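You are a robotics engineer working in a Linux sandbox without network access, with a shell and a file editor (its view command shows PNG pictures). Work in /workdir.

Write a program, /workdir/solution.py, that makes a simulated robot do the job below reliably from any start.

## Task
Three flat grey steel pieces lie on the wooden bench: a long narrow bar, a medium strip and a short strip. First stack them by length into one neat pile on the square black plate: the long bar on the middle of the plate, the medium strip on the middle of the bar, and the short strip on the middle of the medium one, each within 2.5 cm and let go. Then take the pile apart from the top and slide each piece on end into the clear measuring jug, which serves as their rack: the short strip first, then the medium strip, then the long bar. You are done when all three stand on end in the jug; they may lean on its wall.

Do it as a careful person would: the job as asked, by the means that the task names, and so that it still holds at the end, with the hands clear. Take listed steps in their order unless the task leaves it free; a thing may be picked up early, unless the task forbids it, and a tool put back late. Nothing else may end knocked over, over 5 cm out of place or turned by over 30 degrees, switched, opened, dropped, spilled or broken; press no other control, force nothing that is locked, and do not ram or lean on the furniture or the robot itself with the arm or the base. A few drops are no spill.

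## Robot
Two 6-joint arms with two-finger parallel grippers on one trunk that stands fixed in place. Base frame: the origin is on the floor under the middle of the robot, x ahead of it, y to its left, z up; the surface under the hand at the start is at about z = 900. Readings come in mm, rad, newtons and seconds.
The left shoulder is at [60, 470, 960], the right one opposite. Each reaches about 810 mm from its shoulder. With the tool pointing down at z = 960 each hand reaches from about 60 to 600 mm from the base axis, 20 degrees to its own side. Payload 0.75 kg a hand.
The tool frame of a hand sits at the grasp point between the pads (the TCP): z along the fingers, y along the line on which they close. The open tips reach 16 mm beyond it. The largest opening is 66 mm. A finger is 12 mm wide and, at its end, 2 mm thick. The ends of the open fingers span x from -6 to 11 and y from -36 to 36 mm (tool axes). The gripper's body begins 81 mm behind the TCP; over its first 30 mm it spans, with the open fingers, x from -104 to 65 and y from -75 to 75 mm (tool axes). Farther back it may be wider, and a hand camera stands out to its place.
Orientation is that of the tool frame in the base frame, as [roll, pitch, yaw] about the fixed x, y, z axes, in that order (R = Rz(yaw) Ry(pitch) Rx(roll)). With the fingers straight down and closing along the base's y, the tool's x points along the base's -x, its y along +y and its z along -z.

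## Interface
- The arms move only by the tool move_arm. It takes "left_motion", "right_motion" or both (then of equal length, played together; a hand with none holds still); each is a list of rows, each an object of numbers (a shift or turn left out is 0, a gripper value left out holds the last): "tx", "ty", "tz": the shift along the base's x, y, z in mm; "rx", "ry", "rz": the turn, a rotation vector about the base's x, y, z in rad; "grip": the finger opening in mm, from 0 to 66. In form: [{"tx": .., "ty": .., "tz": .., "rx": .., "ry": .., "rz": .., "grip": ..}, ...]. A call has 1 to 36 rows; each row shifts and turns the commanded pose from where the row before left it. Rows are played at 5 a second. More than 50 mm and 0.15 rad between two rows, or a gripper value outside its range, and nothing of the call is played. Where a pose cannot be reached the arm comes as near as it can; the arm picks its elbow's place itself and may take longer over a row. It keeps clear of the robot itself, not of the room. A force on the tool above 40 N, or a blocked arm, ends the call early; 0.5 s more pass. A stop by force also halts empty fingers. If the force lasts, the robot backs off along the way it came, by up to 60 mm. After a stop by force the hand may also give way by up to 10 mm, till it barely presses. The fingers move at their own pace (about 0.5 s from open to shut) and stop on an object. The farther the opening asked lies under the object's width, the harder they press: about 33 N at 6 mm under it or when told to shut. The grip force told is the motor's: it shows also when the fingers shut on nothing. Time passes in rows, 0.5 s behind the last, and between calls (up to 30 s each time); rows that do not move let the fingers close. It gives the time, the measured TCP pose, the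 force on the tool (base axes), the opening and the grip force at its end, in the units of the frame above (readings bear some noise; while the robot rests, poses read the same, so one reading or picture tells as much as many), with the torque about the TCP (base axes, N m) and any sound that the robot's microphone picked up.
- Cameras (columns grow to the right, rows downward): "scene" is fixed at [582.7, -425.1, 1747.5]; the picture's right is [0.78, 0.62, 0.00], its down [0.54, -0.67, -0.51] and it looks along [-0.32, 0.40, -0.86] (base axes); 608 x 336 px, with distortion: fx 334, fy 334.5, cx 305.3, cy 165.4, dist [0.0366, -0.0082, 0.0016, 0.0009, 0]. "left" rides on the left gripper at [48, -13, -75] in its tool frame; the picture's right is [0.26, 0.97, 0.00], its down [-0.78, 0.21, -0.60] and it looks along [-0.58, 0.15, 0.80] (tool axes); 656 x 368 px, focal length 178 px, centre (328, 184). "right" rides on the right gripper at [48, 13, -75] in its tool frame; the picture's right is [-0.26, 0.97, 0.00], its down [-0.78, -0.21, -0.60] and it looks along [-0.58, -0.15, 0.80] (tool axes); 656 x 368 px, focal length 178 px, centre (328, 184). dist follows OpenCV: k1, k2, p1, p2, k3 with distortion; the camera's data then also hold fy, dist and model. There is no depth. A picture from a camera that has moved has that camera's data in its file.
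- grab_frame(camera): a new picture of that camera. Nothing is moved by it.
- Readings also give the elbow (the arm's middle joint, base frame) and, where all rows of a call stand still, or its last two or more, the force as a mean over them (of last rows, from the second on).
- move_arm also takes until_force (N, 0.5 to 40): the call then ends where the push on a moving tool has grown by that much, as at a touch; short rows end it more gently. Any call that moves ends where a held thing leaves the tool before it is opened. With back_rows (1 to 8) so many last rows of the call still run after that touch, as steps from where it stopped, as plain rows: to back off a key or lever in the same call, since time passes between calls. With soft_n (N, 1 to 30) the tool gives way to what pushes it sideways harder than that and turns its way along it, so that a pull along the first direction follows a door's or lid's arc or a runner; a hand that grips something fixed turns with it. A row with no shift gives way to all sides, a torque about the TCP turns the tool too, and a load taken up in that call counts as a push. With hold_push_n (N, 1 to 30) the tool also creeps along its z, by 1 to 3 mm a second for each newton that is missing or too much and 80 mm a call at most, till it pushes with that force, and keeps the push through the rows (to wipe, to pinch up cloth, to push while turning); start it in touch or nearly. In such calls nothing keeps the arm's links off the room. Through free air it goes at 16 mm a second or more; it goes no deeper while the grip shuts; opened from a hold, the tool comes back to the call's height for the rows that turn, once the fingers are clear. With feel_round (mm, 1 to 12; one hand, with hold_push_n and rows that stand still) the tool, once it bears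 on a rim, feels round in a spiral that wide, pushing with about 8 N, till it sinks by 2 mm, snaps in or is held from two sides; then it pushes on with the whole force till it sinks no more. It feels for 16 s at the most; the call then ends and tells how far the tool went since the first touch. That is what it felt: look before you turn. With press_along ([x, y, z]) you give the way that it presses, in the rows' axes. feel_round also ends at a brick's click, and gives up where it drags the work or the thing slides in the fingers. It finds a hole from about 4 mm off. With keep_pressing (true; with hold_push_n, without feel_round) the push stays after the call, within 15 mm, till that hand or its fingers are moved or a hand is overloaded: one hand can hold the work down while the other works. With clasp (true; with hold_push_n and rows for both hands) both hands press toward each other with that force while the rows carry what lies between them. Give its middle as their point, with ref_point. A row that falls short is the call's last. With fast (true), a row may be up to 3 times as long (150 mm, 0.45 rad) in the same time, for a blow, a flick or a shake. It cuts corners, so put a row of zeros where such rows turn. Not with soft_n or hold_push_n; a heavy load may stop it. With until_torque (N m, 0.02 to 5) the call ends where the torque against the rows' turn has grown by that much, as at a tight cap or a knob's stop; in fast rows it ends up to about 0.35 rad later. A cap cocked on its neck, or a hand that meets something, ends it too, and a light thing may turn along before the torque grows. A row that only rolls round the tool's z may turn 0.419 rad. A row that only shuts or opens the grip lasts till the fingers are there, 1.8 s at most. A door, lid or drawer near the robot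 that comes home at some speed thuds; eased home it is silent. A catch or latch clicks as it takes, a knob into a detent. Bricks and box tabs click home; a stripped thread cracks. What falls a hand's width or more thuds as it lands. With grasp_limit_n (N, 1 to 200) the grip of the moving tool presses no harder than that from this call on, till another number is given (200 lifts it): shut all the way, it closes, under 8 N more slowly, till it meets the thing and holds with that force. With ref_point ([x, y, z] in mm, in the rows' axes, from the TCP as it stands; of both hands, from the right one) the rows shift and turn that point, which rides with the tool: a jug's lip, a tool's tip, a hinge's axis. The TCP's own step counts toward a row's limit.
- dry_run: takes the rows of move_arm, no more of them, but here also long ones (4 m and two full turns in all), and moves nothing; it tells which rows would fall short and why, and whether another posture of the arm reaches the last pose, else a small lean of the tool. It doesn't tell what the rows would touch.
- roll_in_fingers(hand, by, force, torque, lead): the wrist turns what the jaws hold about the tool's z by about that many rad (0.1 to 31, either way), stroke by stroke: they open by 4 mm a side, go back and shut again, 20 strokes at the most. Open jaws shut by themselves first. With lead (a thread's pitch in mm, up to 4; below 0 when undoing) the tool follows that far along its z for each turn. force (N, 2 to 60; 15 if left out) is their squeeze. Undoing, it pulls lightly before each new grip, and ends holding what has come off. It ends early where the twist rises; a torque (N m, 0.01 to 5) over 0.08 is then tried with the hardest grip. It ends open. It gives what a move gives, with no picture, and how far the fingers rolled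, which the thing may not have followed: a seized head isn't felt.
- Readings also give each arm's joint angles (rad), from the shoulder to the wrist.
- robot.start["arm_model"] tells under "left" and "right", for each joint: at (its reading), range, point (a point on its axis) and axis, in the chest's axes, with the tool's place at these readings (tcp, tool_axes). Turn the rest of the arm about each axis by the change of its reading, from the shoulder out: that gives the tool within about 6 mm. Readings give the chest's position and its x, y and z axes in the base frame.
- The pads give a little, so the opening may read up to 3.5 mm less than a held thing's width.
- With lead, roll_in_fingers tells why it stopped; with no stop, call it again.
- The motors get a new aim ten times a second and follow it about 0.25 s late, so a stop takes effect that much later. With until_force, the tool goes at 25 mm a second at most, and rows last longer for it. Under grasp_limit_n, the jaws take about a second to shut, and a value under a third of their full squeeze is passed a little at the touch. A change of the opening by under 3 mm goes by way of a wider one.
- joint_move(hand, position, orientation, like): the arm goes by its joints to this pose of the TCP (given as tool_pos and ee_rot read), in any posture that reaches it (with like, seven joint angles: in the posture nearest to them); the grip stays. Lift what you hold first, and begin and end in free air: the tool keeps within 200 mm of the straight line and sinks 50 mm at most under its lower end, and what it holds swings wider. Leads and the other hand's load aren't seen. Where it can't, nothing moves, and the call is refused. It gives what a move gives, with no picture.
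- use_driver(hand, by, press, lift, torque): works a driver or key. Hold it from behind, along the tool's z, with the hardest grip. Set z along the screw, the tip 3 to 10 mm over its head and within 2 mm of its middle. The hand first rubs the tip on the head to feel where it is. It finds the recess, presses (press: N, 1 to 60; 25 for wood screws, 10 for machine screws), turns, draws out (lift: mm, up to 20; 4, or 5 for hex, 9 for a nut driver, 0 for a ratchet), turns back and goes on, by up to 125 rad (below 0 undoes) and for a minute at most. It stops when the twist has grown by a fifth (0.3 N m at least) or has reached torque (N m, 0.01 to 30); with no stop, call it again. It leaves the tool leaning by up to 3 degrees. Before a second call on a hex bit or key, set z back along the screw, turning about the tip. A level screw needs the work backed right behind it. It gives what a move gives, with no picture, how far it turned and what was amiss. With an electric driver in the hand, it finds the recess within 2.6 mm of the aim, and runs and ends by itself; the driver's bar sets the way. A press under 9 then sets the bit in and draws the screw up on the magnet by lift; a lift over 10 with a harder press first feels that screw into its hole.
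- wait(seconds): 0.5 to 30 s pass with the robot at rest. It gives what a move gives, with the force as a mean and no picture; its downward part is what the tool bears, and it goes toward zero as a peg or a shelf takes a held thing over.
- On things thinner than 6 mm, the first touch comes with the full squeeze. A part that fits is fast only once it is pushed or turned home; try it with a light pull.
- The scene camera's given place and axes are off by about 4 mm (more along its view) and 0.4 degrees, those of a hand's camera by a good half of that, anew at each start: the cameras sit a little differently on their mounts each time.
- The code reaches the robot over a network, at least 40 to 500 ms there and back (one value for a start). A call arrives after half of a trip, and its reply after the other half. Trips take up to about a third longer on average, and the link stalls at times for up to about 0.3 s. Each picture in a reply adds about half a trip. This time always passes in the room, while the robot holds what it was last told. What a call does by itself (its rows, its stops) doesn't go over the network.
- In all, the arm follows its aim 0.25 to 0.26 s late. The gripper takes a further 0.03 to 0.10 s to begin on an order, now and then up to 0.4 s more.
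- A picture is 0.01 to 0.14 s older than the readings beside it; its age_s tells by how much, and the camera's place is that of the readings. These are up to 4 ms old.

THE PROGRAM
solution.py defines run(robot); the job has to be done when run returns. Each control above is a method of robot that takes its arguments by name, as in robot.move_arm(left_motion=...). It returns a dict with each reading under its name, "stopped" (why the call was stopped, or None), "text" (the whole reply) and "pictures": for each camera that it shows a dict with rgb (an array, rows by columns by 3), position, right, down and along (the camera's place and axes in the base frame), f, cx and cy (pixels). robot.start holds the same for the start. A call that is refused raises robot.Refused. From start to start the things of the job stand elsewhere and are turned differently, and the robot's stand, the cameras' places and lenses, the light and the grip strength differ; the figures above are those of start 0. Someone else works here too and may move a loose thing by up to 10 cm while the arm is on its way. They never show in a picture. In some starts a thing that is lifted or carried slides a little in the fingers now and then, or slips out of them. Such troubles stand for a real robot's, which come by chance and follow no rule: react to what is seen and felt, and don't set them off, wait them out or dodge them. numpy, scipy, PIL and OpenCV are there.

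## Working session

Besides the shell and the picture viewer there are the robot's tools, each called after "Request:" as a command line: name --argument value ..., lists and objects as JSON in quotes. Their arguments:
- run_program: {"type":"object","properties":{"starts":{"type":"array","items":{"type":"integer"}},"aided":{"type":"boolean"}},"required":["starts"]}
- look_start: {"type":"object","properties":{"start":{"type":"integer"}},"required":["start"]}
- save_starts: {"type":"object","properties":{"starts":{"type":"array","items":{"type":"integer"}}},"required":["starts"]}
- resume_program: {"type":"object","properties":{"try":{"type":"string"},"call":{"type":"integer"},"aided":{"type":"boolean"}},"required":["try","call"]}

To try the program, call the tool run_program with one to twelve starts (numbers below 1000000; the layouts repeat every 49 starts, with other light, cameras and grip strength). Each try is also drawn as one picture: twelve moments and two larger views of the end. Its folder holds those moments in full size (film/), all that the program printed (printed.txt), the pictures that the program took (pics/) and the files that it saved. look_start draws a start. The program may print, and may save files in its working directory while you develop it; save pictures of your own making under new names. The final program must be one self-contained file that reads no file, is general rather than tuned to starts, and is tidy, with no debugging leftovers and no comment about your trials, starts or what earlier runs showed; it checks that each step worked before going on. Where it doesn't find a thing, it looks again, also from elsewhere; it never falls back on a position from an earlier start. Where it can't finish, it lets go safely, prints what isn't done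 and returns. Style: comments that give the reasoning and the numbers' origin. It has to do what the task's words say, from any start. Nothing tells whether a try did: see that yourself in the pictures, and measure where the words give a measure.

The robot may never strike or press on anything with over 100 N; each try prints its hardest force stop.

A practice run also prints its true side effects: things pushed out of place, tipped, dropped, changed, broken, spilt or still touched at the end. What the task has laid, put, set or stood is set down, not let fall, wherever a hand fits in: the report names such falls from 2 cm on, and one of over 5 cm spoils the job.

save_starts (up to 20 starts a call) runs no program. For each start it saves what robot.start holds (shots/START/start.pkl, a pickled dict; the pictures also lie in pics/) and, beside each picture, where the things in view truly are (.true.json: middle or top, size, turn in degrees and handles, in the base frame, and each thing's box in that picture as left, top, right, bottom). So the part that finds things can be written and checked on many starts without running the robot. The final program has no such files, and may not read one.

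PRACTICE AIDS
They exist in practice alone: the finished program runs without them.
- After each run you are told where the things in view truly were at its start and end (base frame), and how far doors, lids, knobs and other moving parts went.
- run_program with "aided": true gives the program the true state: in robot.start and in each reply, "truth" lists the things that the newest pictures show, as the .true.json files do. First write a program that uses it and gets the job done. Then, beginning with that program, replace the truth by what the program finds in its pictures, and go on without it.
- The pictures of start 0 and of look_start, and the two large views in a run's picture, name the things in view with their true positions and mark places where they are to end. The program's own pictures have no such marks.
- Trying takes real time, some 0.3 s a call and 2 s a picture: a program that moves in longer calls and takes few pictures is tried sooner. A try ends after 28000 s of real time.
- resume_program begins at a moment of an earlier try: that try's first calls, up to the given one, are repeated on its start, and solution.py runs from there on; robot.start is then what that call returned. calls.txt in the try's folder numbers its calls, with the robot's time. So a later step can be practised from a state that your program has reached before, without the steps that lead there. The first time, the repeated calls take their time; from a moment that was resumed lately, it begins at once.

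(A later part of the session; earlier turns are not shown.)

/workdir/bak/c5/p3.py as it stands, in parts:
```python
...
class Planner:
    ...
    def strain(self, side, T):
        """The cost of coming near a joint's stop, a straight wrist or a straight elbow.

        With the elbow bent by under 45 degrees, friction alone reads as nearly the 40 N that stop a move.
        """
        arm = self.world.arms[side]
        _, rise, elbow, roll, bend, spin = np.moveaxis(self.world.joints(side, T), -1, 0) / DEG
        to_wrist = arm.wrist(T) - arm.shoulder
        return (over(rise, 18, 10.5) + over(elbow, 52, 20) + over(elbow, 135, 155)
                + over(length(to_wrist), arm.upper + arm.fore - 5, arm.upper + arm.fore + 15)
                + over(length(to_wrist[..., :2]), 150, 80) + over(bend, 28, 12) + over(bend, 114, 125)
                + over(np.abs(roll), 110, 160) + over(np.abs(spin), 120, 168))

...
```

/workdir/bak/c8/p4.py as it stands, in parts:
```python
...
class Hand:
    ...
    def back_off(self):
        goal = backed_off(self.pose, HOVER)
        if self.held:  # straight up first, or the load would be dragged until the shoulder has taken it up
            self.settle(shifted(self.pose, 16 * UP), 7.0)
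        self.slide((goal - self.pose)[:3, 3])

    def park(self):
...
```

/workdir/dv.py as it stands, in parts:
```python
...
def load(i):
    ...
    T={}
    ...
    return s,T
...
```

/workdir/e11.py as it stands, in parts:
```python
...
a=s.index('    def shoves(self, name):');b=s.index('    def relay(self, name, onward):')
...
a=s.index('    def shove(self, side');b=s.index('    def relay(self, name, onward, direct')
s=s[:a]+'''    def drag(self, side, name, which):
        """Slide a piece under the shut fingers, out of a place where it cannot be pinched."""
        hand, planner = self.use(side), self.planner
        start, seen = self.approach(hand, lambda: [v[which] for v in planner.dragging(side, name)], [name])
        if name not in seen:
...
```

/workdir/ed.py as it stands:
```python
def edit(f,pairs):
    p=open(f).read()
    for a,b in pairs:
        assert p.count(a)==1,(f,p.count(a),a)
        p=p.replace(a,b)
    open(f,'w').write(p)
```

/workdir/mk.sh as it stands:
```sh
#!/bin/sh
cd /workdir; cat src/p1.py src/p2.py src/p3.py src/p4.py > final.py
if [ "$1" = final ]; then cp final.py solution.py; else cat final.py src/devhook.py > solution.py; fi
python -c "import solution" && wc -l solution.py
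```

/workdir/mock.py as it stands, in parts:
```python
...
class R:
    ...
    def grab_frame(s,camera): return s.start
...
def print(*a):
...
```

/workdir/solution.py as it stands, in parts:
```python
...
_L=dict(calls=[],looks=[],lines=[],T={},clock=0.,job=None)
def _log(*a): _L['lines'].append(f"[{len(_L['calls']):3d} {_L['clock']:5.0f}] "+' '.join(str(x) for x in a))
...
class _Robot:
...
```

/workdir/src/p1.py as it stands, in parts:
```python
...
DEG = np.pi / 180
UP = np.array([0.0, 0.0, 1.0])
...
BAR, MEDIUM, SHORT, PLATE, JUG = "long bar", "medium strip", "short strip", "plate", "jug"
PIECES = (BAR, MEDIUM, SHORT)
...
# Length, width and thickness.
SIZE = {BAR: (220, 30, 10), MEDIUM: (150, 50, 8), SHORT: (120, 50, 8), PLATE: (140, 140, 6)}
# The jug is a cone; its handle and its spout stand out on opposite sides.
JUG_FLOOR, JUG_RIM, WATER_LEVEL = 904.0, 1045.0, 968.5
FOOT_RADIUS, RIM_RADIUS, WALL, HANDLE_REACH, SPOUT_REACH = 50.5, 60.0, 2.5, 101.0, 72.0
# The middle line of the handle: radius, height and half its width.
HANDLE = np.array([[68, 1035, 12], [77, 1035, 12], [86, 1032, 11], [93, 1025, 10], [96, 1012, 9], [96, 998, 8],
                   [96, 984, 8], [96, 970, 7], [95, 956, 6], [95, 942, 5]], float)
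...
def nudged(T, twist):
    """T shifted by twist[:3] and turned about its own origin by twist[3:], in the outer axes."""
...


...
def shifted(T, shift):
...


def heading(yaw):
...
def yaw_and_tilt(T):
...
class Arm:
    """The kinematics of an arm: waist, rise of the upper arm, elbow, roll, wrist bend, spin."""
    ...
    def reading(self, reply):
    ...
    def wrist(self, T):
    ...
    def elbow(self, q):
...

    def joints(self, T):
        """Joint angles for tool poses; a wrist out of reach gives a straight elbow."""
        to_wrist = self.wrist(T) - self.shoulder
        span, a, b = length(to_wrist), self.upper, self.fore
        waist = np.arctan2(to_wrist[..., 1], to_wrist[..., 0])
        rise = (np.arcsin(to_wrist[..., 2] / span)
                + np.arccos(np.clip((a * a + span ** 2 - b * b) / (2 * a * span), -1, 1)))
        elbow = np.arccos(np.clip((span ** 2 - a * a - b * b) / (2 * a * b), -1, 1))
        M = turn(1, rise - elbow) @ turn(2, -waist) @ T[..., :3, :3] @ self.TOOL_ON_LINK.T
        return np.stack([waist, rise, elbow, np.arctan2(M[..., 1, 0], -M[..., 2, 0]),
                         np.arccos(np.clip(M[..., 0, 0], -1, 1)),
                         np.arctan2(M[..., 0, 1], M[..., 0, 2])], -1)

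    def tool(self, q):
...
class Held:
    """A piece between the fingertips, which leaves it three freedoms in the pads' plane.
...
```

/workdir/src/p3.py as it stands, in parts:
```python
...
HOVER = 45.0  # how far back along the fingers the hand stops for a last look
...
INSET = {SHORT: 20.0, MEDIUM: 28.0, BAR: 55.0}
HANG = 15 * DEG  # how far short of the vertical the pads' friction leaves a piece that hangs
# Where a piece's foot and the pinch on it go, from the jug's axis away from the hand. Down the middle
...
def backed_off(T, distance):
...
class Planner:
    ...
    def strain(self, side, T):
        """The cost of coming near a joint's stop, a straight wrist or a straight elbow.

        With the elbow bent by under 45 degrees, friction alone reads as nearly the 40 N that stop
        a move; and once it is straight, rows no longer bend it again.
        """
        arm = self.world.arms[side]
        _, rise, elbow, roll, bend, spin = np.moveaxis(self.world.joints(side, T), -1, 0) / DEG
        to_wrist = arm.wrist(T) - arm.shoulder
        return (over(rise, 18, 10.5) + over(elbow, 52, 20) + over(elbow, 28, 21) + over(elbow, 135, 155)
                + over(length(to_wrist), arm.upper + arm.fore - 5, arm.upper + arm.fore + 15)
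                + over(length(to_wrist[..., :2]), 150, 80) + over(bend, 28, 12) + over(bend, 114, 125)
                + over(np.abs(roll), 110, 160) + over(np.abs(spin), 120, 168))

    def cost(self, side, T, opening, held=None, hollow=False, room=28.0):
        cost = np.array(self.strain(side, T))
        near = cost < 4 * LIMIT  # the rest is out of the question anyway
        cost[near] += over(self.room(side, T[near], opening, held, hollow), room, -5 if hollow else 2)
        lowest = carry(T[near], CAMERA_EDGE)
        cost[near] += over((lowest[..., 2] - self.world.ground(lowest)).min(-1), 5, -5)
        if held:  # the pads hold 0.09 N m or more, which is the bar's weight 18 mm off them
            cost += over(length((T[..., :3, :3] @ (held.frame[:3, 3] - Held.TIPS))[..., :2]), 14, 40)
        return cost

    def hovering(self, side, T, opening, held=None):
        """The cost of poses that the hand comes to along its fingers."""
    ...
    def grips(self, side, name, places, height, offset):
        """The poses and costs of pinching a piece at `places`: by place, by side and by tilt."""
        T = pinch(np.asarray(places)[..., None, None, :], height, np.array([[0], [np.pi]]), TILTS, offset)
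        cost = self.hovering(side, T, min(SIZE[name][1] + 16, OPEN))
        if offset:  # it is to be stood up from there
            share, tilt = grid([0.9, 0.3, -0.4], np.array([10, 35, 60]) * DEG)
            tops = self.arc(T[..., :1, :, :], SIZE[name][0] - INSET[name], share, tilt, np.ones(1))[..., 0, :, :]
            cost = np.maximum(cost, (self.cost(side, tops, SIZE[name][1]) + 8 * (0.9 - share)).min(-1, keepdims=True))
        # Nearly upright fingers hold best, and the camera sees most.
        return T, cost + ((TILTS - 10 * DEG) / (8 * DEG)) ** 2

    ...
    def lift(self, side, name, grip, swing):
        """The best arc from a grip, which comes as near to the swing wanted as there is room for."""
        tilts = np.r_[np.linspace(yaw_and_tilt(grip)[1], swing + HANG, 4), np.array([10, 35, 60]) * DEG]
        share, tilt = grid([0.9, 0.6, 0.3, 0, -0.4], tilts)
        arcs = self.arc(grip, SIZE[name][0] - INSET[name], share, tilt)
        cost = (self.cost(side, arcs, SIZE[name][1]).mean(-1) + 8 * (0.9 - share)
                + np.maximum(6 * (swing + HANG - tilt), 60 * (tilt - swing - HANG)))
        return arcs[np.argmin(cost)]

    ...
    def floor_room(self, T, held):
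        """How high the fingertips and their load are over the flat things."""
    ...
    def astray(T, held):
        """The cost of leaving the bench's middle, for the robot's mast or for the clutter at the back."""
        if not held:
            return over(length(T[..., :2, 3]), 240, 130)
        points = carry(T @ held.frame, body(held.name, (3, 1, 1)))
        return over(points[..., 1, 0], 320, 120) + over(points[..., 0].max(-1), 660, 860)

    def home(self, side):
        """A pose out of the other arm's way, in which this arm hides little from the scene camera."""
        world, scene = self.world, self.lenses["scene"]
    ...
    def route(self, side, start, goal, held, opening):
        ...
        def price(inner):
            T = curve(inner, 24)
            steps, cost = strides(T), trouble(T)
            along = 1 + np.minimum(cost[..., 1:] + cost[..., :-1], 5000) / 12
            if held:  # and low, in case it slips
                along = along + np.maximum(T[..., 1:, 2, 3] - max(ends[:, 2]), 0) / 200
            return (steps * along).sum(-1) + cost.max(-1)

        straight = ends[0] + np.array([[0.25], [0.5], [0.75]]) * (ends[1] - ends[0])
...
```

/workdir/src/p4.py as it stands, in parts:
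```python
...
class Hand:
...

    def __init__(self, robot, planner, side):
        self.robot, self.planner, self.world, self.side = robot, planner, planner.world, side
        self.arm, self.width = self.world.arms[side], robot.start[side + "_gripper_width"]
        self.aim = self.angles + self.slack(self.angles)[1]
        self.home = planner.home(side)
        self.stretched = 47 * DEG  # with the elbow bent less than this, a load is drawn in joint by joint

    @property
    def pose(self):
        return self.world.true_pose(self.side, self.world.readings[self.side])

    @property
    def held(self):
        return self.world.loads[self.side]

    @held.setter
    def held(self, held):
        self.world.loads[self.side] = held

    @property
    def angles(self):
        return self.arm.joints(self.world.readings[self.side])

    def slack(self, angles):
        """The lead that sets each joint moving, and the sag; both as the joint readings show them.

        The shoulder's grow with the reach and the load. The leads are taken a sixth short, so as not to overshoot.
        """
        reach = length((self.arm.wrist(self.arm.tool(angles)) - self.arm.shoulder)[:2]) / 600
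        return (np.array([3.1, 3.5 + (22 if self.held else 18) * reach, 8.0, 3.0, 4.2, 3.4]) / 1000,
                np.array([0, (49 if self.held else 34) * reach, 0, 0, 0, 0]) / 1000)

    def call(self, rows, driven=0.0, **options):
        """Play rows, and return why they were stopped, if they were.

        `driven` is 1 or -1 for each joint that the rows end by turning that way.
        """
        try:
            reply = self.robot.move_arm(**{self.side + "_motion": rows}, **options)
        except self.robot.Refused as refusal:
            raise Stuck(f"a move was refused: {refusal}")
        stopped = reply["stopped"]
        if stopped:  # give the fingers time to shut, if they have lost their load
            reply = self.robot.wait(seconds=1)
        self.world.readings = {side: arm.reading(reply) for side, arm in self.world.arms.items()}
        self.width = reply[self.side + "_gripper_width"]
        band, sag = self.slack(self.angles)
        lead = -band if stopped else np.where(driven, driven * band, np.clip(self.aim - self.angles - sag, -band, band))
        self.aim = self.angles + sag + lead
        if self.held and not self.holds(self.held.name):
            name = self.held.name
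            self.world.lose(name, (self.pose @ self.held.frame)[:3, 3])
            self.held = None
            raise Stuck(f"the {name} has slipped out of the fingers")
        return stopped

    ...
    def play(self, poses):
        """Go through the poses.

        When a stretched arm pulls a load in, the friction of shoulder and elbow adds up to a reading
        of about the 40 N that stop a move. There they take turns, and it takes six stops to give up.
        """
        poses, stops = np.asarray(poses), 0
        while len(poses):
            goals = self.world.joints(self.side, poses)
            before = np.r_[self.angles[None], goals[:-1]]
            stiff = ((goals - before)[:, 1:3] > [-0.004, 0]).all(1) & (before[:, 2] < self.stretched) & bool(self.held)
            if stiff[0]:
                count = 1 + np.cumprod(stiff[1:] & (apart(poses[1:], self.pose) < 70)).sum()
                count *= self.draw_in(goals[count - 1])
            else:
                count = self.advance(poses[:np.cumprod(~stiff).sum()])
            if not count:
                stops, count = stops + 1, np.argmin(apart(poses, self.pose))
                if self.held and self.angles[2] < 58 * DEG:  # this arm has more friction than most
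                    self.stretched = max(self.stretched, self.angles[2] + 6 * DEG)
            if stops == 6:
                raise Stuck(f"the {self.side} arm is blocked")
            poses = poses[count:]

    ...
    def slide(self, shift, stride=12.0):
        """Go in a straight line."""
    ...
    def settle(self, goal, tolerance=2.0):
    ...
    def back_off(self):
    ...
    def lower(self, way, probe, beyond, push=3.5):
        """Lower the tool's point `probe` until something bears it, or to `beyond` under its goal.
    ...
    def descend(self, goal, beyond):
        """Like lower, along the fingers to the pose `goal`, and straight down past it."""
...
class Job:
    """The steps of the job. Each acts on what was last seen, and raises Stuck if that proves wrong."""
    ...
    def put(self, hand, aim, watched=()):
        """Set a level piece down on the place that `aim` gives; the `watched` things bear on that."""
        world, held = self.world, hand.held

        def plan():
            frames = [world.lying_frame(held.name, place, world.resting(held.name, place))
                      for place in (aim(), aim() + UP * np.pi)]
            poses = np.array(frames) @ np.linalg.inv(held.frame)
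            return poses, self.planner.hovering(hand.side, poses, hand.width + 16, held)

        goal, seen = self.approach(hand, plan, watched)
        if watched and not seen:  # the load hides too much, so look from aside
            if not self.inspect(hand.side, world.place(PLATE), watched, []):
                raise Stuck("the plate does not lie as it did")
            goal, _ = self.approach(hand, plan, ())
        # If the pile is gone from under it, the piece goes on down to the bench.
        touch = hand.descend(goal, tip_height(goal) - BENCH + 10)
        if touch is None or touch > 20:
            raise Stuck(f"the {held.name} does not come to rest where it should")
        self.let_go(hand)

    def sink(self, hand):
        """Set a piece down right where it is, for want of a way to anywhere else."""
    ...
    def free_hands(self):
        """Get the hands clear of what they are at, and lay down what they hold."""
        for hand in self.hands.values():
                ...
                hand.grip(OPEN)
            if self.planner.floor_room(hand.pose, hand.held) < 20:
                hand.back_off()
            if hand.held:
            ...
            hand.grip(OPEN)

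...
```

Request:
resume_program --try "020_start17" --call 482 --aided true

```text
start 17: the program ran to its end; ended at 691 s after 37 calls; force stops 1, the hardest at 40 N; side effects: burr bar is still touched; picture: runs/026_start17/film.png
truly, at the start (base frame, mm): sawn flat bar middle [637.0, -246.0, 905.0], turned -180.0 degrees; scaly cover plate middle [612.0, -94.0, 903.0], turned -158.0 degrees; long butt strip middle [562.0, -341.0, 904.0], turned -180.0 degrees; short butt strip middle [607.0, 320.0, 904.0], turned -180.0 degrees; water jug middle [596.0, 189.0, 972.0], turned 170.0 degrees
truly, at the end (base frame, mm): sawn flat bar middle [618.0, -94.0, 912.0], turned -144.0 degrees; scaly cover plate middle [612.0, -94.0, 903.0], turned -159.0 degrees; long butt strip middle [619.0, 185.0, 969.0], turned 151.0 degrees; short butt strip middle [623.0, 186.0, 953.0], turned -36.0 degrees; jug top [612.0, 186.0, 904.0], turned 172.0 degrees; tin of primer middle [800.0, -60.0, 958.0], turned -180.0 degrees; lid middle [800.0, -60.0, 1019.0], turned -180.0 degrees; vice jaw middle [305.0, 720.0, 970.0], slid to -0.0 (shut 0.0, open 80.0); water jug middle [598.0, 189.0, 972.0], turned 172.0 degrees; steel offcut middle [785.0, 137.0, 918.0], turned 30.0 degrees; vice screw bar middle [230.0, 720.0, 946.0], turned to -0.0 degrees (shut 0.0, open 200.0); steel offcut middle [837.0, 136.0, 918.0], turned -40.0 degrees; scrap dish middle [810.0, 160.0, 921.0], turned -180.0 degrees; steel offcut middle [787.0, 183.0, 918.0], turned -110.0 degrees; steel offcut middle [834.0, 183.0, 918.0], turned -180.0 degrees; sanding block middle [845.0, -450.0, 915.0], turned -180.0 degrees
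truly, parts that move: vice jaw slides from 0 (shut) to 80 (open) mm: -0 at the start, -0 to -0 on the way, -0 at the end; vice screw bar turns from 0 (shut) to 200 (open) degrees: -0 at the start, -0 to -0 on the way, -0 at the end
start q [601. 779. 734.] z 921.8 Fr -22.1 Fz 0.3 M [0.05, 0.1, 0.07] 
12 q [597. 770. 744.] z 921.8 Fr -18.4 Fz -3.9 M [0.22, -0.29, 0.01] 
24 q [598. 773. 740.] z 921.7 Fr -2.6 Fz -5.3 M [0.1, -0.19, -0.02] 
36 q [596. 762. 753.] z 923.2 Fr -21.6 Fz -9.1 M [0.16, -0.38, 0.02] 
48 q [597. 763. 750.] z 923.6 Fr -15.1 Fz -12.5 M [0.23, -0.37, 0.06] 
60 q [597. 761. 752.] z 924.2 Fr -6.0 Fz -11.5 M [0.11, -0.09, 0.0] 
72 q [597. 758. 753.] z 925.7 Fr -2.1 Fz -15.1 M [0.11, -0.19, -0.02] 
84 q [598. 749. 756.] z 929.4 Fr 1.3 Fz -14.5 M [0.06, -0.36, 0.06] 
96 q [599. 749. 756.] z 930.4 Fr 5.0 Fz -17.8 M [0.09, -0.44, 0.03] 
108 q [600. 734. 763.] z 936.2 Fr 5.7 Fz -16.6 M [0.29, -0.3, -0.05] 
120 q [599. 729. 766.] z 937.4 Fr 13.0 Fz -18.1 M [0.13, -0.4, -0.04] 
132 q [600. 729. 765.] z 938.3 Fr 18.3 Fz -19.1 M [0.26, -0.34, -0.01] 
144 q [601. 724. 767.] z 941.0 Fr 27.6 Fz -19.9 M [0.2, -0.26, -0.02] 
156 q [600. 714. 771.] z 944.1 Fr 28.5 Fz -21.2 M [0.25, -0.33, 0.01] 
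168 q [602. 711. 774.] z 946.1 Fr -3.4 Fz -2.0 M [0.25, -0.25, 0.02] stopped in row 1 (right hand):
180 q [601. 711. 776.] z 945.6 Fr 0.5 Fz -5.2 M [0.13, -0.39, 0.02] 
192 q [602. 712. 778.] z 945.2 Fr 2.8 Fz -7.8 M [0.13, -0.39, 0.01] 
180 q [602. 712. 778.] z 945.3 Fr 5.4 Fz -2.3 M [-0.03, -0.17, 0.03] 
168 q [602. 712. 778.] z 944.8 Fr -17.4 Fz -6.1 M [0.22, -0.35, 0.01] 
156 q [591. 714. 778.] z 936.9 Fr -18.7 Fz -5.0 M [0.24, -0.35, 0.1] 
144 q [583. 713. 779.] z 931.5 Fr 0.6 Fz 1.5 M [-0.06, 0.14, 0.01] 
132 q [575. 712. 780.] z 926.6 Fr 3.2 Fz 1.9 M [-0.09, 0.23, 0.02] 
120 q [571. 718. 777.] z 921.8 Fr -3.8 Fz 4.7 M [-0.3, 0.51, -0.03] 
108 q [572. 721. 773.] z 921.8 Fr -4.1 Fz 7.8 M [-0.34, 0.52, -0.03] 
96 q [571. 721. 771.] z 921.7 Fr -3.2 Fz 10.3 M [-0.25, 0.52, -0.02] 
84 q [571. 719. 770.] z 921.9 Fr -15.2 Fz 12.1 M [-0.2, 0.48, -0.01] 
96 q [571. 720. 767.] z 921.8 Fr 5.8 Fz 12.2 M [-0.49, 0.27, -0.11] 
108 q [570. 719. 768.] z 921.8 Fr 2.2 Fz 10.2 M [-0.24, 0.37, -0.12] 
120 q [570. 719. 768.] z 921.7 Fr 8.0 Fz 7.9 M [-0.39, 0.24, -0.08] 
132 q [570. 719. 768.] z 921.7 Fr 8.1 Fz 2.9 M [-0.11, -0.05, -0.05] 
144 q [570. 719. 768.] z 921.7 Fr 10.3 Fz -0.6 M [-0.06, -0.26, -0.04] 
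156 q [570. 720. 768.] z 921.7 Fr 20.6 Fz -2.9 M [0.01, -0.3, -0.02] 
168 q [571. 719. 770.] z 921.8 Fr -6.5 Fz -10.1 M [0.22, -0.5, 0.01] 
180 q [571. 717. 776.] z 922.0 Fr -7.9 Fz -12.1 M [0.31, -0.32, 0.02] 
192 q [572. 720. 774.] z 922.3 Fr 12.1 Fz -11.4 M [-0.02, -0.22, 0.03]
```

```bash
cd /workdir; cat src/devhook.py; grep -n "pick\|let_go\|Trying\|stand_up\|slide_in" runs/020_start17/log.txt | cut -c1-170 | head -60
```

```text
# ---- practice logging (not part of the final file)
import pickle as _pk, time as _tm, traceback as _tb, copy as _cp
np.set_printoptions(precision=1, suppress=True, linewidth=220)
_TN={BAR:'sawn flat bar',MEDIUM:'long butt strip',SHORT:'short butt strip',PLATE:'scaly cover plate',JUG:'water jug'}
_L=dict(calls=[],looks=[],lines=[],T={},clock=0.,job=None)
def _log(*a): _L['lines'].append(f"[{len(_L['calls']):3d} {_L['clock']:5.0f}] "+' '.join(str(x) for x in a))
def _tplace(n):
    t=_L['T'][_TN[n]];c=np.array(t['centre'],float);a=np.radians(t['yaw'])
    if n==JUG:c=c-14.5*heading(a)
    return np.array([c[0],c[1],a])
def _errs(w):
    return ' '.join(f"{n[:3]}{(lambda d:np.r_[d[:2],wrap(d[2],np.pi/(2 if n==PLATE else 1))/DEG*(n!=JUG)])(w.place(n)-_tplace(n))}" for n in w.lying if _TN[n] in _L['T'])
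class _Robot:
    def __init__(s,r): s._r=r;s.start=r.start;s.Refused=r.Refused;s._note(r.start)
    def _note(s,rep):
        for t in rep.get('truth') or []: _L['T'][t['name']]=t
        _L['clock']=rep.get('clock',_L['clock'])
    def __getattr__(s,k):
        def f(**kw):
            rep=getattr(s._r,k)(**kw);s._note(rep)
            _L['calls'].append((k,kw,{a:b for a,b in rep.items() if a not in('pictures',)}))
            if rep.get('stopped'): _log('STOPPED',rep['stopped'][:90])
            return rep
        return f
def _snap(w):
    c=_cp.copy(w);c.loads={k:_hd(v) for k,v in w.loads.items()};return _pk.loads(_pk.dumps({k:v for k,v in c.__dict__.items() if k!='arms'}))
def _hd(h): return None if h is None else (h.name,float(h.swing),float(h.ahead),float(h.above))
_pi=Picture.__init__
def _pinit(s,source,data,opening=OPEN,held=None): _pi(s,source,data,opening,held);s.data=dict(data)
Picture.__init__=_pinit
_st,_rl,_ga,_rf=World.study,World.relocate,World.gauge,World.refine
def _study(w,pic,wanted):
    e=dict(kind='study',source=pic.source,data=pic.data,opening=pic.opening,held=_hd(pic.held),wanted=list(wanted),before=_snap(w),T=dict(_L['T']),call=len(_L['calls']));_L['looks'].append(e)
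    _L['sc']=[];_L['found']={};t0=_tm.process_time();c0=w.camera(pic);seen=_st(w,pic,wanted);e['after']=_snap(w)
    _log(f"  look#{len(_L['looks'])-1}",pic.source,'cam',(w.camera(pic)-c0)[:3,3],'conf',','.join(sorted((n or 'f')[:3] for n in _L['found'])),' '.join(_L['sc']),'seen',','.join(sorted(n[:3] for n in seen)),_errs(w),'H%d'%w.handle_bearings().sum(),'%.1fs'%(_tm.process_time()-t0))
    return seen
def _relocate(w,pic,n):
    r=_rl(w,pic,n);d=w.place(n)-r[1];_L['sc'].append(f"{n[:3]}={r[0]:.2f}"+(f"/{length(d[:2]):.0f}" if n in w.lying else ''));return r
def _refine(w,pic,st):
    f=_rf(w,pic,st);_L['found']=f;return f
def _gauge(w,pic,held,sw):
    _L['looks'].append(dict(kind='gauge',source=pic.source,data=pic.data,opening=pic.opening,held=_hd(held),before=_snap(w),T=dict(_L['T']),call=len(_L['calls'])))
    h=_ga(w,pic,held,sw);T=w.tool(pic);t=_L['T'].get(_TN[held.name]);g=h or held
    _log(f"  gauge#{len(_L['looks'])-1} {'ok' if h else 'FAILED'} tilt {yaw_and_tilt(T)[1]/DEG:.0f} swing {held.swing/DEG:.0f}->{g.swing/DEG:.1f} ahead {held.ahead:.0f}->{g.ahead:.1f} above {g.above:.1f}",*(('true hang',round(90-t['tilt'],1),'err',(T@g.frame)[:3,3]-t['centre']) if t else ()))
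    return h
World.study,World.relocate,World.gauge,World.refine=_study,_relocate,_gauge,_refine
def _short(x):
    if isinstance(x,Hand): return x.side
    if isinstance(x,np.ndarray) and x.shape==(4,4): return f"{np.round(x[:3,3])} yt{np.round(np.array(yaw_and_tilt(x))/DEG)}"
    if callable(x) or isinstance(x,np.ndarray) and x.size>4: return ''
    if isinstance(x,float): return f'{x:.2f}'
    return str(x)
def _wrap(cls,name,after=None):
    f=getattr(cls,name)
    def g(s,*a,**k):
        if after is None: _log(name,getattr(s,'side',''),*map(_short,a))
        r=f(s,*a,**k)
        if after: _log(after(s,a,r))
        return r
    setattr(cls,name,g)
for _n in('pick','put','stand_up','lay_down','slide_in','check_rack','drag','take_stock','let_go','free_hands'): _wrap(Job,_n)
def _true(s):
    t=s.held and _L['T'].get(_TN[s.held.name]);return f" held err {(s.pose@s.held.frame)[:3,3]-t['centre']} tilt {t['tilt']} z {t['foot_top_z']}" if t else ''
_wrap(Hand,'travel',lambda s,a,r:f"  travel {s.side} {_short(a[0])} off {(s.pose-a[0])[:3,3]} room {s.planner.room(s.side,s.pose,s.width,s.held):.0f} el {s.angles[2]/DEG:.0f}"+_true(s))
_wrap(Hand,'lower',lambda s,a,r:f"  lower -> {r if r is None else round(r,1)} off {(s.pose-a[0](0.))[:3,3]} el {s.angles[2]/DEG:.0f}"+_true(s))
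_wrap(Hand,'grip',lambda s,a,r:f"  grip {a} -> {s.width}"+_true(s))
_wrap(Planner,'relay',lambda s,a,r:f"  relay? {a[0]} {[_short(x) for x in r[:4]]}")
_wrap(Job,'choose_racking',lambda s,a,r:f"racking {r[0]} {r[1]/DEG:.0f}")
_run=run
def run(robot):
    import builtins
    global print
    def print(*a): builtins.print(f"[{_L['clock']:.0f}]",*a);_log('PRINT',*a)
    t0=_tm.process_time()
    try: _run(_Robot(robot))
    except Exception: print(_tb.format_exc())
    finally:
        if _L['T']: builtins.print('END',*[(n[:3],_L['T'][_TN[n]]['tilt'],_L['T'][_TN[n]]['foot_top_z'][0],int(length((np.array(_L['T'][_TN[n]]['centre'])-_tplace(JUG))[:2]))) for n in PIECES])
        builtins.print('calls',len(_L['calls']),'looks',len(_L['looks']),'cpu %.0f'%(_tm.process_time()-t0))
        open('log.txt','w').write('\n'.join(_L['lines'])+'\n')
        _pk.dump(dict(start={k:v for k,v in robot.start.items()},calls=_L['calls'],looks=_L['looks']),open('log.pkl','wb'))
14:[ 26    48] pick  right long bar 0.00 
27:[ 63    97] let_go  right
31:[ 68   102] pick  right medium strip 0.00 
43:[100   139] let_go  right
48:[105   144] pick  left short strip 0.00 
61:[137   196] let_go  left
65:[142   201] pick  right short strip 0.00 
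78:[179   252] let_go  right
84:[184   257] pick  right short strip 0.00 
98:[219   302] let_go  right
103:[224   307] pick  left short strip -40.00
111:[247   342] stand_up  left 0.72
118:[258   355] slide_in  left -0.49
129:[295   402] pick  right medium strip 0.00 
144:[330   458] let_go  right
148:[335   463] PRINT Trying again: the right arm is blocked.
156:[341   473] pick  right medium strip 0.00 
170:[387   532] let_go  right
174:[392   537] pick  left medium strip -47.00
182:[412   568] stand_up  left 0.84
185:[419   576] slide_in  left -0.49
196:[458   626] pick  right long bar 0.00 
211:[494   683] let_go  right
215:[499   688] PRINT Trying again: the right arm is blocked.
223:[505   698] pick  right long bar 0.00 
250:[581   806] let_go  right
254:[586   811] pick  left long bar -55.00
262:[605   841] stand_up  left 0.96
265:[612   850] slide_in  left -0.49
```

```bash
cd /workdir; export OMP_NUM_THREADS=1; cat > t25.py <<'E'
import sys,pickle,glob,re
exec(open('src/p1.py').read());np.set_printoptions(precision=1,suppress=True,linewidth=220)
W={'long':5.1,'medium':4.6,'short':3.7}
def own(arm,T):
    q=arm.joints(T);u=heading(q[0]);re_,rw,rt=[(p-arm.shoulder)@u/1000 for p in(arm.elbow(q),arm.wrist(T),T[:3,3])];D=rw-re_
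    return 9.81*(.799*.65*re_+.792*(re_+.35*D)+.323*(re_+.84*D)+.99*rw+.46*(rt-rw)),rt,rw
rec=[]
for d in sorted(glob.glob('runs/*/log.pkl')):
    if not 10<=int(d[5:8])<=20 and int(d[5:8])<27: continue
    L=pickle.load(open(d,'rb'))
    if not isinstance(L,dict) or 'calls' not in L or 'left' not in L['start']['pictures']: continue
    picks=[(int(m.group(1)),m.group(2),float(m.group(3))) for m in re.finditer(r'\[ *(\d+) +\d+\] pick +\w+ (\w+) \w+ (\S+)',open(d[:-3]+'txt').read())]
    A={h:Arm(h,L['start']) for h in('left','right')};q0={h:a.joints(a.reading(L['start'])) for h,a in A.items()}
    for i,(k,kw,r) in enumerate(L['calls']):
        if 'left_tool_pos' not in r: continue
        q={h:a.joints(a.reading(r)) for h,a in A.items()};h='left' if 'left_motion' in kw else 'right' if 'right_motion' in kw else None
        if h:
            arm=A[h];U=arm.tool(q0[h]);T0=U
            for x in kw[h+'_motion']: U=nudged(U,np.array([x.get(c,0) for c in('tx','ty','tz','rx','ry','rz')]))
            cmd=(arm.joints(U)-q0[h])[1]*1000;dq=(q[h]-q0[h])[1]*1000;T=arm.reading(r)
            held=r[h+'_finger_force']>5 and r[h+'_gripper_width']>20;p=[p for p in picks if p[0]<=i]
            w=W[p[-1][1]] if held and p else 0
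            (t0,r0,_),(t1,r1,rw)=own(arm,T0),own(arm,T)
            if cmd>15: rec.append((d[5:-8],i+1,h[0],w,p[-1][2] if p else 0,t0+w*r0,t1+w*r1,r1*1000,rw*1000,q[h][2]/DEG,cmd,dq,r[h+'_contact_force'][2],bool(r['stopped']),T0[2,3],T[2,3]))
        q0=q
pickle.dump(rec,open('dev/lifts.pkl','wb'))
for x in sorted([x for x in rec if max(x[5:7])>float(sys.argv[1])],key=lambda x:(x[0],x[1])): print('%s %d %s w%.1f o%.0f t%.1f>%.1f r%.0f rw%.0f el%.0f cmd%.0f dq%.0f Fz%.0f stop%d z%.0f>%.0f'%x)
E
python t25.py 13.3 | grep -v "018_start17\|013_start0"
```

```text
010_start13 275 l w3.7 o-40 t13.7>13.7 r630 rw552 el38 cmd38 dq3 Fz-11 stop0 z943>948
010_start13 276 l w3.7 o-40 t13.7>13.6 r634 rw548 el33 cmd63 dq26 Fz-6 stop0 z948>1001
010_start13 277 l w3.7 o-40 t13.6>13.4 r630 rw539 el34 cmd60 dq48 Fz-8 stop0 z1001>1025
010_start13 278 l w3.7 o-40 t13.4>13.3 r628 rw531 el29 cmd19 dq18 Fz-14 stop0 z1025>1070
010_start13 393 l w4.6 o-47 t13.7>13.8 r622 rw530 el50 cmd32 dq-1 Fz-8 stop0 z936>957
010_start13 394 l w4.6 o-47 t13.8>13.8 r624 rw533 el44 cmd49 dq9 Fz-13 stop0 z957>992
010_start13 395 l w4.6 o-47 t13.8>13.7 r624 rw528 el38 cmd41 dq23 Fz-13 stop0 z992>1042
010_start13 401 l w4.6 o-47 t13.7>13.9 r644 rw529 el33 cmd31 dq-3 Fz-0 stop0 z1076>1069
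010_start13 402 l w4.6 o-47 t13.9>14.0 r654 rw529 el34 cmd437 dq4 Fz-13 stop1 z1069>1069
010_start13 404 l w4.6 o-47 t14.0>13.9 r643 rw527 el37 cmd114 dq19 Fz-12 stop1 z1069>1054
010_start13 406 l w4.6 o-47 t13.9>13.5 r627 rw519 el41 cmd105 dq47 Fz1 stop0 z1054>1053
010_start13 407 l w4.6 o-47 t13.5>13.2 r616 rw505 el41 cmd70 dq59 Fz-4 stop0 z1053>1084
011_start0 154 l w3.7 o-40 t13.4>13.4 r590 rw544 el7 cmd91 dq37 Fz-1 stop0 z1051>1041
011_start0 155 l w3.7 o-40 t13.4>13.4 r589 rw546 el13 cmd46 dq37 Fz5 stop0 z1041>1030
011_start0 156 l w3.7 o-40 t13.4>13.2 r587 rw542 el19 cmd42 dq52 Fz-16 stop1 z1030>1026
011_start0 217 l w3.7 o0 t13.7>13.9 r634 rw560 el37 cmd70 dq19 Fz-4 stop0 z956>946
011_start0 255 r w3.7 o0 t14.2>14.0 r632 rw565 el35 cmd133 dq27 Fz-4 stop1 z932>935
011_start0 258 r w3.7 o0 t14.0>13.7 r618 rw556 el38 cmd115 dq61 Fz-4 stop0 z935>952
011_start0 259 r w3.7 o0 t13.7>13.5 r612 rw551 el38 cmd37 dq37 Fz-4 stop0 z952>971
011_start0 260 r w3.7 o0 t13.5>13.2 r603 rw538 el46 cmd64 dq60 Fz-4 stop0 z971>967
011_start0 297 r w3.7 o0 t13.9>13.7 r616 rw556 el38 cmd111 dq48 Fz-5 stop0 z931>947
011_start0 298 r w3.7 o0 t13.7>13.5 r609 rw550 el38 cmd47 dq40 Fz-3 stop0 z947>969
011_start0 299 r w3.7 o0 t13.5>12.9 r600 rw525 el46 cmd125 dq129 Fz-1 stop0 z969>988
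011_start13 71 r w5.1 o0 t13.7>13.6 r541 rw545 el33 cmd70 dq15 Fz1 stop0 z968>963
011_start13 76 r w5.1 o0 t13.5>13.6 r541 rw544 el36 cmd27 dq-6 Fz1 stop0 z962>952
011_start13 175 l w3.7 o-40 t13.8>13.8 r631 rw555 el35 cmd80 dq4 Fz6 stop1 z940>942
011_start13 177 l w3.7 o-40 t13.8>13.5 r618 rw549 el37 cmd114 dq33 Fz-4 stop1 z942>943
011_start13 179 l w3.7 o-40 t13.5>13.3 r606 rw541 el37 cmd105 dq46 Fz-0 stop0 z943>966
011_start13 220 l w3.7 o-40 t14.0>13.8 r642 rw552 el36 cmd109 dq52 Fz-2 stop0 z919>950
011_start13 221 l w3.7 o-40 t13.8>13.6 r643 rw543 el36 cmd63 dq46 Fz-5 stop0 z950>979
011_start13 222 l w3.7 o-40 t13.6>13.4 r641 rw533 el37 cmd57 dq50 Fz4 stop0 z979>1006
011_start13 223 l w3.7 o-40 t13.4>13.3 r641 rw528 el34 cmd43 dq18 Fz-13 stop0 z1006>1038
011_start13 300 l w4.6 o-47 t14.0>13.7 r610 rw535 el41 cmd135 dq75 Fz-0 stop0 z934>971
011_start13 301 l w4.6 o-47 t13.7>13.6 r616 rw524 el39 cmd70 dq48 Fz-4 stop0 z971>1012
011_start13 302 l w4.6 o-47 t13.6>13.4 r620 rw515 el40 cmd46 dq41 Fz-5 stop0 z1012>1038
011_start13 303 l w4.6 o-47 t13.4>13.3 r622 rw507 el38 cmd47 dq28 Fz-14 stop0 z1038>1074
011_start13 372 l w5.1 o-55 t14.3>14.0 r605 rw534 el40 cmd139 dq83 Fz-14 stop0 z925>976
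011_start13 373 l w5.1 o-55 t14.0>13.5 r598 rw513 el41 cmd114 dq96 Fz3 stop0 z976>1027
011_start13 374 l w5.1 o-55 t13.5>12.7 r580 rw486 el45 cmd123 dq112 Fz4 stop0 z1027>1066
013_start13 183 l w3.7 o-40 t13.4>13.4 r631 rw536 el45 cmd77 dq9 Fz-12 stop0 z945>970
013_start13 184 l w3.7 o-40 t13.4>13.2 r626 rw528 el42 cmd59 dq45 Fz-13 stop0 z970>1008
013_start13 246 l w4.6 o-47 t14.0>13.7 r621 rw530 el47 cmd89 dq51 Fz-13 stop0 z931>966
013_start13 247 l w4.6 o-47 t13.7>13.4 r615 rw518 el48 cmd80 dq65 Fz-2 stop0 z966>1006
013_start13 248 l w4.6 o-47 t13.4>13.0 r602 rw503 el50 cmd78 dq70 Fz-1 stop0 z1006>1033
013_start13 308 l w5.1 o-55 t14.2>13.9 r614 rw526 el48 cmd139 dq75 Fz-3 stop0 z927>972
013_start13 309 l w5.1 o-55 t13.9>13.5 r612 rw510 el48 cmd95 dq81 Fz0 stop0 z972>1028
013_start13 310 l w5.1 o-55 t13.5>13.2 r608 rw498 el49 cmd64 dq54 Fz2 stop0 z1028>1065
013_start17 89 r w5.1 o0 t13.6>13.1 r596 rw491 el67 cmd137 dq65 Fz-10 stop0 z918>927
017_start0 183 r w3.7 o0 t14.0>13.6 r626 rw545 el46 cmd132 dq67 Fz-7 stop0 z933>948
017_start0 184 r w3.7 o0 t13.6>13.3 r620 rw537 el48 cmd48 dq49 Fz-5 stop0 z948>965
017_start0 185 r w3.7 o0 t13.3>12.8 r611 rw516 el52 cmd112 dq109 Fz-5 stop0 z965>988
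017_start17 48 r w5.1 o0 t13.5>12.9 r590 rw483 el69 cmd138 dq76 Fz-9 stop0 z918>932
017_start17 219 r w3.7 o0 t13.8>13.3 r652 rw519 el55 cmd159 dq91 Fz-5 stop0 z937>950
017_start32 471 r w5.1 o0 t13.5>13.2 r563 rw518 el52 cmd111 dq40 Fz-8 stop0 z923>938
017_start6 100 r w4.6 o0 t14.5>14.5 r657 rw549 el44 cmd17 dq-0 Fz3 stop0 z939>939
017_start6 133 l w3.7 o0 t13.4>13.3 r584 rw552 el39 cmd57 dq3 Fz-2 stop0 z972>962
017_start6 134 l w3.7 o0 t13.3>13.3 r583 rw550 el39 cmd15 dq14 Fz-13 stop0 z962>971
017_start6 240 l w4.6 o-47 t13.7>13.7 r574 rw547 el41 cmd80 dq23 Fz-14 stop0 z930>964
017_start6 241 l w4.6 o-47 t13.7>13.6 r574 rw544 el35 cmd35 dq21 Fz-13 stop0 z964>1012
017_start6 243 l w4.6 o-47 t13.5>13.5 r568 rw545 el37 cmd18 dq-4 Fz2 stop0 z1038>1001
017_start6 244 l w4.6 o-47 t13.5>13.4 r566 rw540 el40 cmd39 dq25 Fz1 stop0 z1001>995
018_start41 533 r w5.1 o0 t13.3>13.1 r563 rw510 el54 cmd101 dq38 Fz-15 stop0 z926>947
018_start6 236 r w3.7 o0 t13.7>13.1 r643 rw517 el54 cmd153 dq96 Fz-6 stop0 z944>961
018_start6 349 r w4.6 o0 t14.4>13.7 r641 rw519 el54 cmd155 dq99 Fz-9 stop0 z932>947
018_start6 350 r w4.6 o0 t13.7>13.5 r638 rw512 el55 cmd48 dq41 Fz-3 stop0 z947>967
018_start6 351 r w4.6 o0 t13.5>12.6 r604 rw480 el66 cmd122 dq123 Fz-7 stop0 z967>973
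018_start6 460 r w5.1 o0 t14.7>14.0 r640 rw517 el56 cmd156 dq93 Fz-10 stop0 z926>938
018_start6 461 r w5.1 o0 t14.0>13.8 r635 rw508 el58 cmd54 dq50 Fz-8 stop0 z938>961
018_start6 462 r w5.1 o0 t13.8>12.7 r597 rw471 el70 cmd128 dq133 Fz-4 stop0 z961>962
020_start17 48 r w5.1 o0 t13.5>12.9 r590 rw484 el69 cmd138 dq71 Fz-10 stop0 z918>927
020_start17 205 r w3.7 o0 t13.8>13.2 r650 rw515 el56 cmd160 dq99 Fz-3 stop0 z940>953
020_start17 319 r w4.6 o0 t14.6>14.1 r650 rw531 el51 cmd157 dq80 Fz-3 stop1 z930>933
020_start17 321 r w4.6 o0 t14.1>14.1 r649 rw533 el50 cmd35 dq-7 Fz-6 stop1 z933>931
020_start17 323 r w4.6 o0 t14.1>14.1 r649 rw535 el49 cmd42 dq-6 Fz-6 stop1 z931>931
020_start17 325 r w4.6 o0 t14.1>14.1 r650 rw535 el49 cmd49 dq2 Fz-6 stop1 z932>931
020_start17 369 r w4.6 o0 t14.2>13.7 r629 rw522 el52 cmd148 dq83 Fz-5 stop0 z932>947
020_start17 370 r w4.6 o0 t13.7>13.4 r623 rw512 el53 cmd55 dq52 Fz-6 stop0 z947>969
020_start17 442 l w4.6 o-47 t13.8>13.7 r629 rw524 el31 cmd50 dq11 Fz10 stop0 z1050>1046
020_start17 483 r w5.1 o0 t15.0>14.4 r648 rw531 el52 cmd161 dq83 Fz-3 stop1 z921>923
020_start17 485 r w5.1 o0 t14.4>14.4 r646 rw531 el51 cmd33 dq-0 Fz-6 stop1 z922>921
020_start17 487 r w5.1 o0 t14.4>14.4 r649 rw533 el51 cmd36 dq-6 Fz-2 stop1 z921>921
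020_start17 489 r w5.1 o0 t14.4>14.5 r651 rw536 el50 cmd43 dq-8 Fz-4 stop1 z921>921
020_start17 533 r w5.1 o0 t14.7>14.2 r631 rw529 el52 cmd140 dq72 Fz-1 stop1 z921>923
020_start17 535 r w5.1 o0 t14.2>14.2 r630 rw529 el51 cmd35 dq-1 Fz-3 stop0 z923>922
020_start17 536 r w5.1 o0 t14.2>14.1 r628 rw529 el51 cmd111 dq2 Fz-4 stop1 z922>922
020_start17 538 r w5.1 o0 t14.1>14.1 r627 rw528 el52 cmd70 dq5 Fz-2 stop1 z922>922
020_start17 540 r w5.1 o0 t14.1>14.0 r623 rw526 el52 cmd66 dq8 Fz-5 stop0 z922>922
020_start17 541 r w5.1 o0 t14.0>14.0 r624 rw525 el53 cmd97 dq6 Fz0 stop1 z922>925
020_start17 543 r w5.1 o0 t14.0>14.0 r623 rw526 el53 cmd97 dq0 Fz-1 stop1 z923>922
020_start17 545 r w5.1 o0 t14.0>14.0 r622 rw524 el53 cmd96 dq4 Fz-4 stop1 z922>922
020_start17 547 r w5.1 o0 t14.0>14.0 r625 rw525 el52 cmd92 dq-0 Fz-18 stop0 z922>927
020_start17 548 r w5.1 o0 t14.0>14.0 r625 rw525 el52 cmd55 dq2 Fz-3 stop1 z927>929
020_start17 550 r w5.1 o0 t14.0>14.0 r624 rw525 el52 cmd49 dq1 Fz-1 stop1 z928>928
020_start17 552 r w5.1 o0 t14.0>14.0 r623 rw524 el53 cmd89 dq-1 Fz-2 stop1 z927>926
020_start17 554 r w5.1 o0 t14.0>14.0 r626 rw525 el52 cmd89 dq-1 Fz-19 stop0 z922>930
020_start17 555 r w5.1 o0 t14.0>14.0 r625 rw525 el52 cmd50 dq1 Fz-4 stop1 z930>931
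020_start17 557 r w5.1 o0 t14.0>14.0 r623 rw523 el53 cmd46 dq6 Fz-3 stop0 z930>930
020_start17 558 r w5.1 o0 t14.0>14.0 r624 rw523 el53 cmd80 dq4 Fz-5 stop1 z930>933
020_start17 560 r w5.1 o0 t14.0>14.0 r623 rw524 el52 cmd79 dq0 Fz-19 stop0 z930>934
020_start17 561 r w5.1 o0 t14.0>14.0 r625 rw523 el52 cmd39 dq1 Fz-1 stop1 z934>936
020_start17 563 r w5.1 o0 t14.0>13.9 r622 rw521 el53 cmd37 dq8 Fz-3 stop0 z935>933
020_start17 564 r w5.1 o0 t13.9>14.0 r629 rw523 el52 cmd69 dq2 Fz-20 stop0 z933>947
020_start17 565 r w5.1 o0 t14.0>14.0 r627 rw523 el52 cmd26 dq-1 Fz-9 stop1 z947>945
020_start17 567 r w5.1 o0 t14.0>13.9 r623 rw521 el53 cmd27 dq4 Fz-1 stop0 z945>936
020_start17 568 r w5.1 o0 t13.9>13.9 r629 rw520 el51 cmd64 dq16 Fz-16 stop0 z936>961
020_start17 569 r w5.1 o0 t13.9>13.7 r622 rw513 el53 cmd18 dq30 Fz-4 stop0 z961>965
020_start36 162 r w3.7 o0 t13.4>12.9 r617 rw519 el53 cmd138 dq80 Fz-5 stop0 z923>944
020_start41 311 l w3.7 o-40 t13.6>13.6 r657 rw534 el34 cmd24 dq1 Fz12 stop0 z1027>1026
020_start41 536 l w5.1 o-55 t13.8>13.8 r651 rw503 el42 cmd33 dq-0 Fz8 stop0 z1090>1085
```

```bash
cd /workdir; cp bak/c8/*.py src/; cat > e19.py <<'E'
from ed import edit
edit('src/p1.py',[
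('''PLATE: (140, 140, 6)}
''','''PLATE: (140, 140, 6)}
WEIGHT = {name: np.prod(SIZE[name]) * 77e-6 for name in PIECES}  # in N, as steel
# The moment about a shoulder (N m) up to which it lifts: that of the rated payload, half a metre out.
# Beyond it the shoulder still holds and lowers, since then its friction helps.
LIFTS = 13.6
'''),
('''    def joints(self, T):
        """Joint angles for tool poses; a wrist''','''    def burden(self, T, load):
        """The moment about the shoulder in N m, with the arm's 2.6 kg lumped at elbow, wrist and tool."""
        q = self.joints(T)
        moment = sum(weight * (point - self.shoulder) for weight, point in (
            (10.6, self.elbow(q)), (10.6, self.wrist(T)), (4.5 + np.asarray(load)[..., None], T[..., :3, 3])))
        return (moment * heading(q[..., 0])).sum(-1) / 1000

    def joints(self, T):
        """Joint angles for tool poses; a wrist'''),
])
edit('src/p3.py',[
('''HANG = 15 * DEG''','''PROPPED = 0.65  # the share of its weight that is on that pinch while the far end still rests
HANG = 15 * DEG'''),
('''        With the elbow bent by under 45 degrees, friction alone reads as nearly the 40 N that stop
        a move; and once it is straight, rows no longer bend it again.
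''','''        With the elbow bent by under 45 degrees, friction alone reads as nearly the 40 N that stop a move.
'''),
('''    def cost(self, side, T, opening, held=None, hollow=False, room=28.0):
''','''    def overload(self, side, T, load):
        """The cost of a load that the shoulder can barely lift there, or only lower."""
        return 25 * np.maximum(self.world.arms[side].burden(T, load) - LIFTS + 0.5, 0)

    def cost(self, side, T, opening, held=None, hollow=False, room=28.0):
'''),
('''[..., :2]), 14, 40)
        return cost
''','''[..., :2]), 14, 40)
            cost += self.overload(side, T, WEIGHT[held.name])
        return cost
'''),
('''            cost = np.maximum(cost, (self.cost(side, tops, SIZE[name][1]) + 8 * (0.9 - share)).min(-1, keepdims=True))
''','''            top = self.cost(side, tops, SIZE[name][1]) + 3 * self.overload(side, tops, WEIGHT[name]) + 8 * (0.9 - share)
            cost = np.maximum(cost, top.min(-1, keepdims=True))
        cost += self.overload(side, T, WEIGHT[name] * (PROPPED if offset else 1))
'''),
('''        cost = (self.cost(side, arcs, SIZE[name][1]).mean(-1) + 8 * (0.9 - share)
''','''        overload = self.overload(side, arcs, WEIGHT[name] * np.where(np.arange(12) < 9, PROPPED, 1))
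        cost = (self.cost(side, arcs, SIZE[name][1]).mean(-1) + 3 * overload[:, 2:].max(-1) + 8 * (0.9 - share)
'''),
('''            if held:  # and low, in case it slips
                along = along + np.maximum(T[..., 1:, 2, 3] - max(ends[:, 2]), 0) / 200
            return (steps * along).sum(-1) + cost.max(-1)
''','''            if not held:
                return (steps * along).sum(-1) + cost.max(-1)
            # A load is kept low, in case it slips, and is raised where the shoulder can do that.
            along = along + np.maximum(T[..., 1:, 2, 3] - max(ends[:, 2]), 0) / 200
            raising = np.maximum(np.diff(arm.joints(T)[..., 1]), 0) * self.overload(side, T, WEIGHT[held.name])[..., 1:]
            return (steps * along + 300 * raising).sum(-1) + cost.max(-1)
'''),
])
edit('src/p4.py',[
('''    def slack(self, angles):
''','''    @property
    def excess(self):
        """By how much the load is more than the shoulder lifts, in N m."""
        return self.arm.burden(self.pose, WEIGHT[self.held.name] if self.held else 0.0) - LIFTS

    def slack(self, angles):
'''),
('''        lead = -band if stopped else np.where(driven, driven * band, np.clip(self.aim - self.angles - sag, -band, band))
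        self.aim = self.angles + sag + lead
''','''        lead = self.aim - self.angles - sag
        # A shoulder that cannot lift keeps its aim, or each call would raise that further.
        overtaxed = (np.arange(6) == 1) & (lead > band) & (self.excess > 0.1)
        lead = np.select([overtaxed, driven != 0], [lead, driven * band], np.clip(lead, -band, band))
        self.aim = self.angles + sag + (-band if stopped else lead)
'''),
('''        """Go through the poses.

        Friction alone can stop a stretched arm, which still gains a little each time. So it takes
        six stops to give up.
        """
''','''        """Go through the poses. Friction alone can stop a stretched arm, so it takes six stops to give up."""
'''),
('''        goal = backed_off(self.pose, HOVER)
        if self.held:  # straight up first, or the load would be dragged until the shoulder has taken it up
            self.settle(shifted(self.pose, 16 * UP), 7.0)
        self.slide((goal - self.pose)[:3, 3])
''','''        """Draw back along the fingers. A load too far out is first slid in; 40 mm take off 1 N m."""
        if self.excess > 0:
            self.slide(5 * UP - heading(self.angles[0]) * (40 * self.excess + 5), 5.0)
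        self.slide(-HOVER * self.pose[:3, 2])
'''),
('''        if watched and not seen:  # the load hides too much, so look from aside
''','''        if watched and not seen and hand.excess < 0:  # the load hides too much, so look from aside
'''),
('''            if self.planner.floor_room(hand.pose, hand.held) < 20:
''','''            if hand.held and not hand.held.hangs and hand.excess > 0:
                self.sink(hand)
            if self.planner.floor_room(hand.pose, hand.held) < 20:
'''),
])
E
python e19.py; ./mk.sh; cat > tk.py <<'E'
def run(robot):
    try:
        robot.start['pictures']={c:robot.grab_frame(camera=c)['pictures'][c] for c in('scene','left','right')}
        job=Job(_Robot(robot));h=job.hands['right'];T0=h.pose
        h.aim=h.angles+h.slack(h.angles)[1]-h.slack(h.angles)[0]
        h.held=Held(BAR,yaw_and_tilt(T0)[1]-np.pi/2,0.,-4.)
        def say(t): _log(t,'el %.0f'%(h.angles[2]/DEG),h.pose[:3,3],h.width,'excess %.2f'%h.excess);print(_L['lines'][-1])
        say('start');h.back_off();say('lifted');T1=h.pose
        h.slide(backed_off(T0,HOVER)[:3,3]-h.pose[:3,3]);say('hover')
        h.settle(backed_off(T0,HOVER+4),3.);say('settled')
        print(h.descend(T0,20.));say('down')
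        h.back_off();say('lifted')
    finally:
        open('log.txt','w').write('\n'.join(_L['lines'])+'\n')
        _pk.dump(dict(start={k:v for k,v in robot.start.items()},calls=_L['calls'],looks=_L['looks']),open('log.pkl','wb'))
E
cat tk.py >> solution.py
```

```text
2221 solution.py
```

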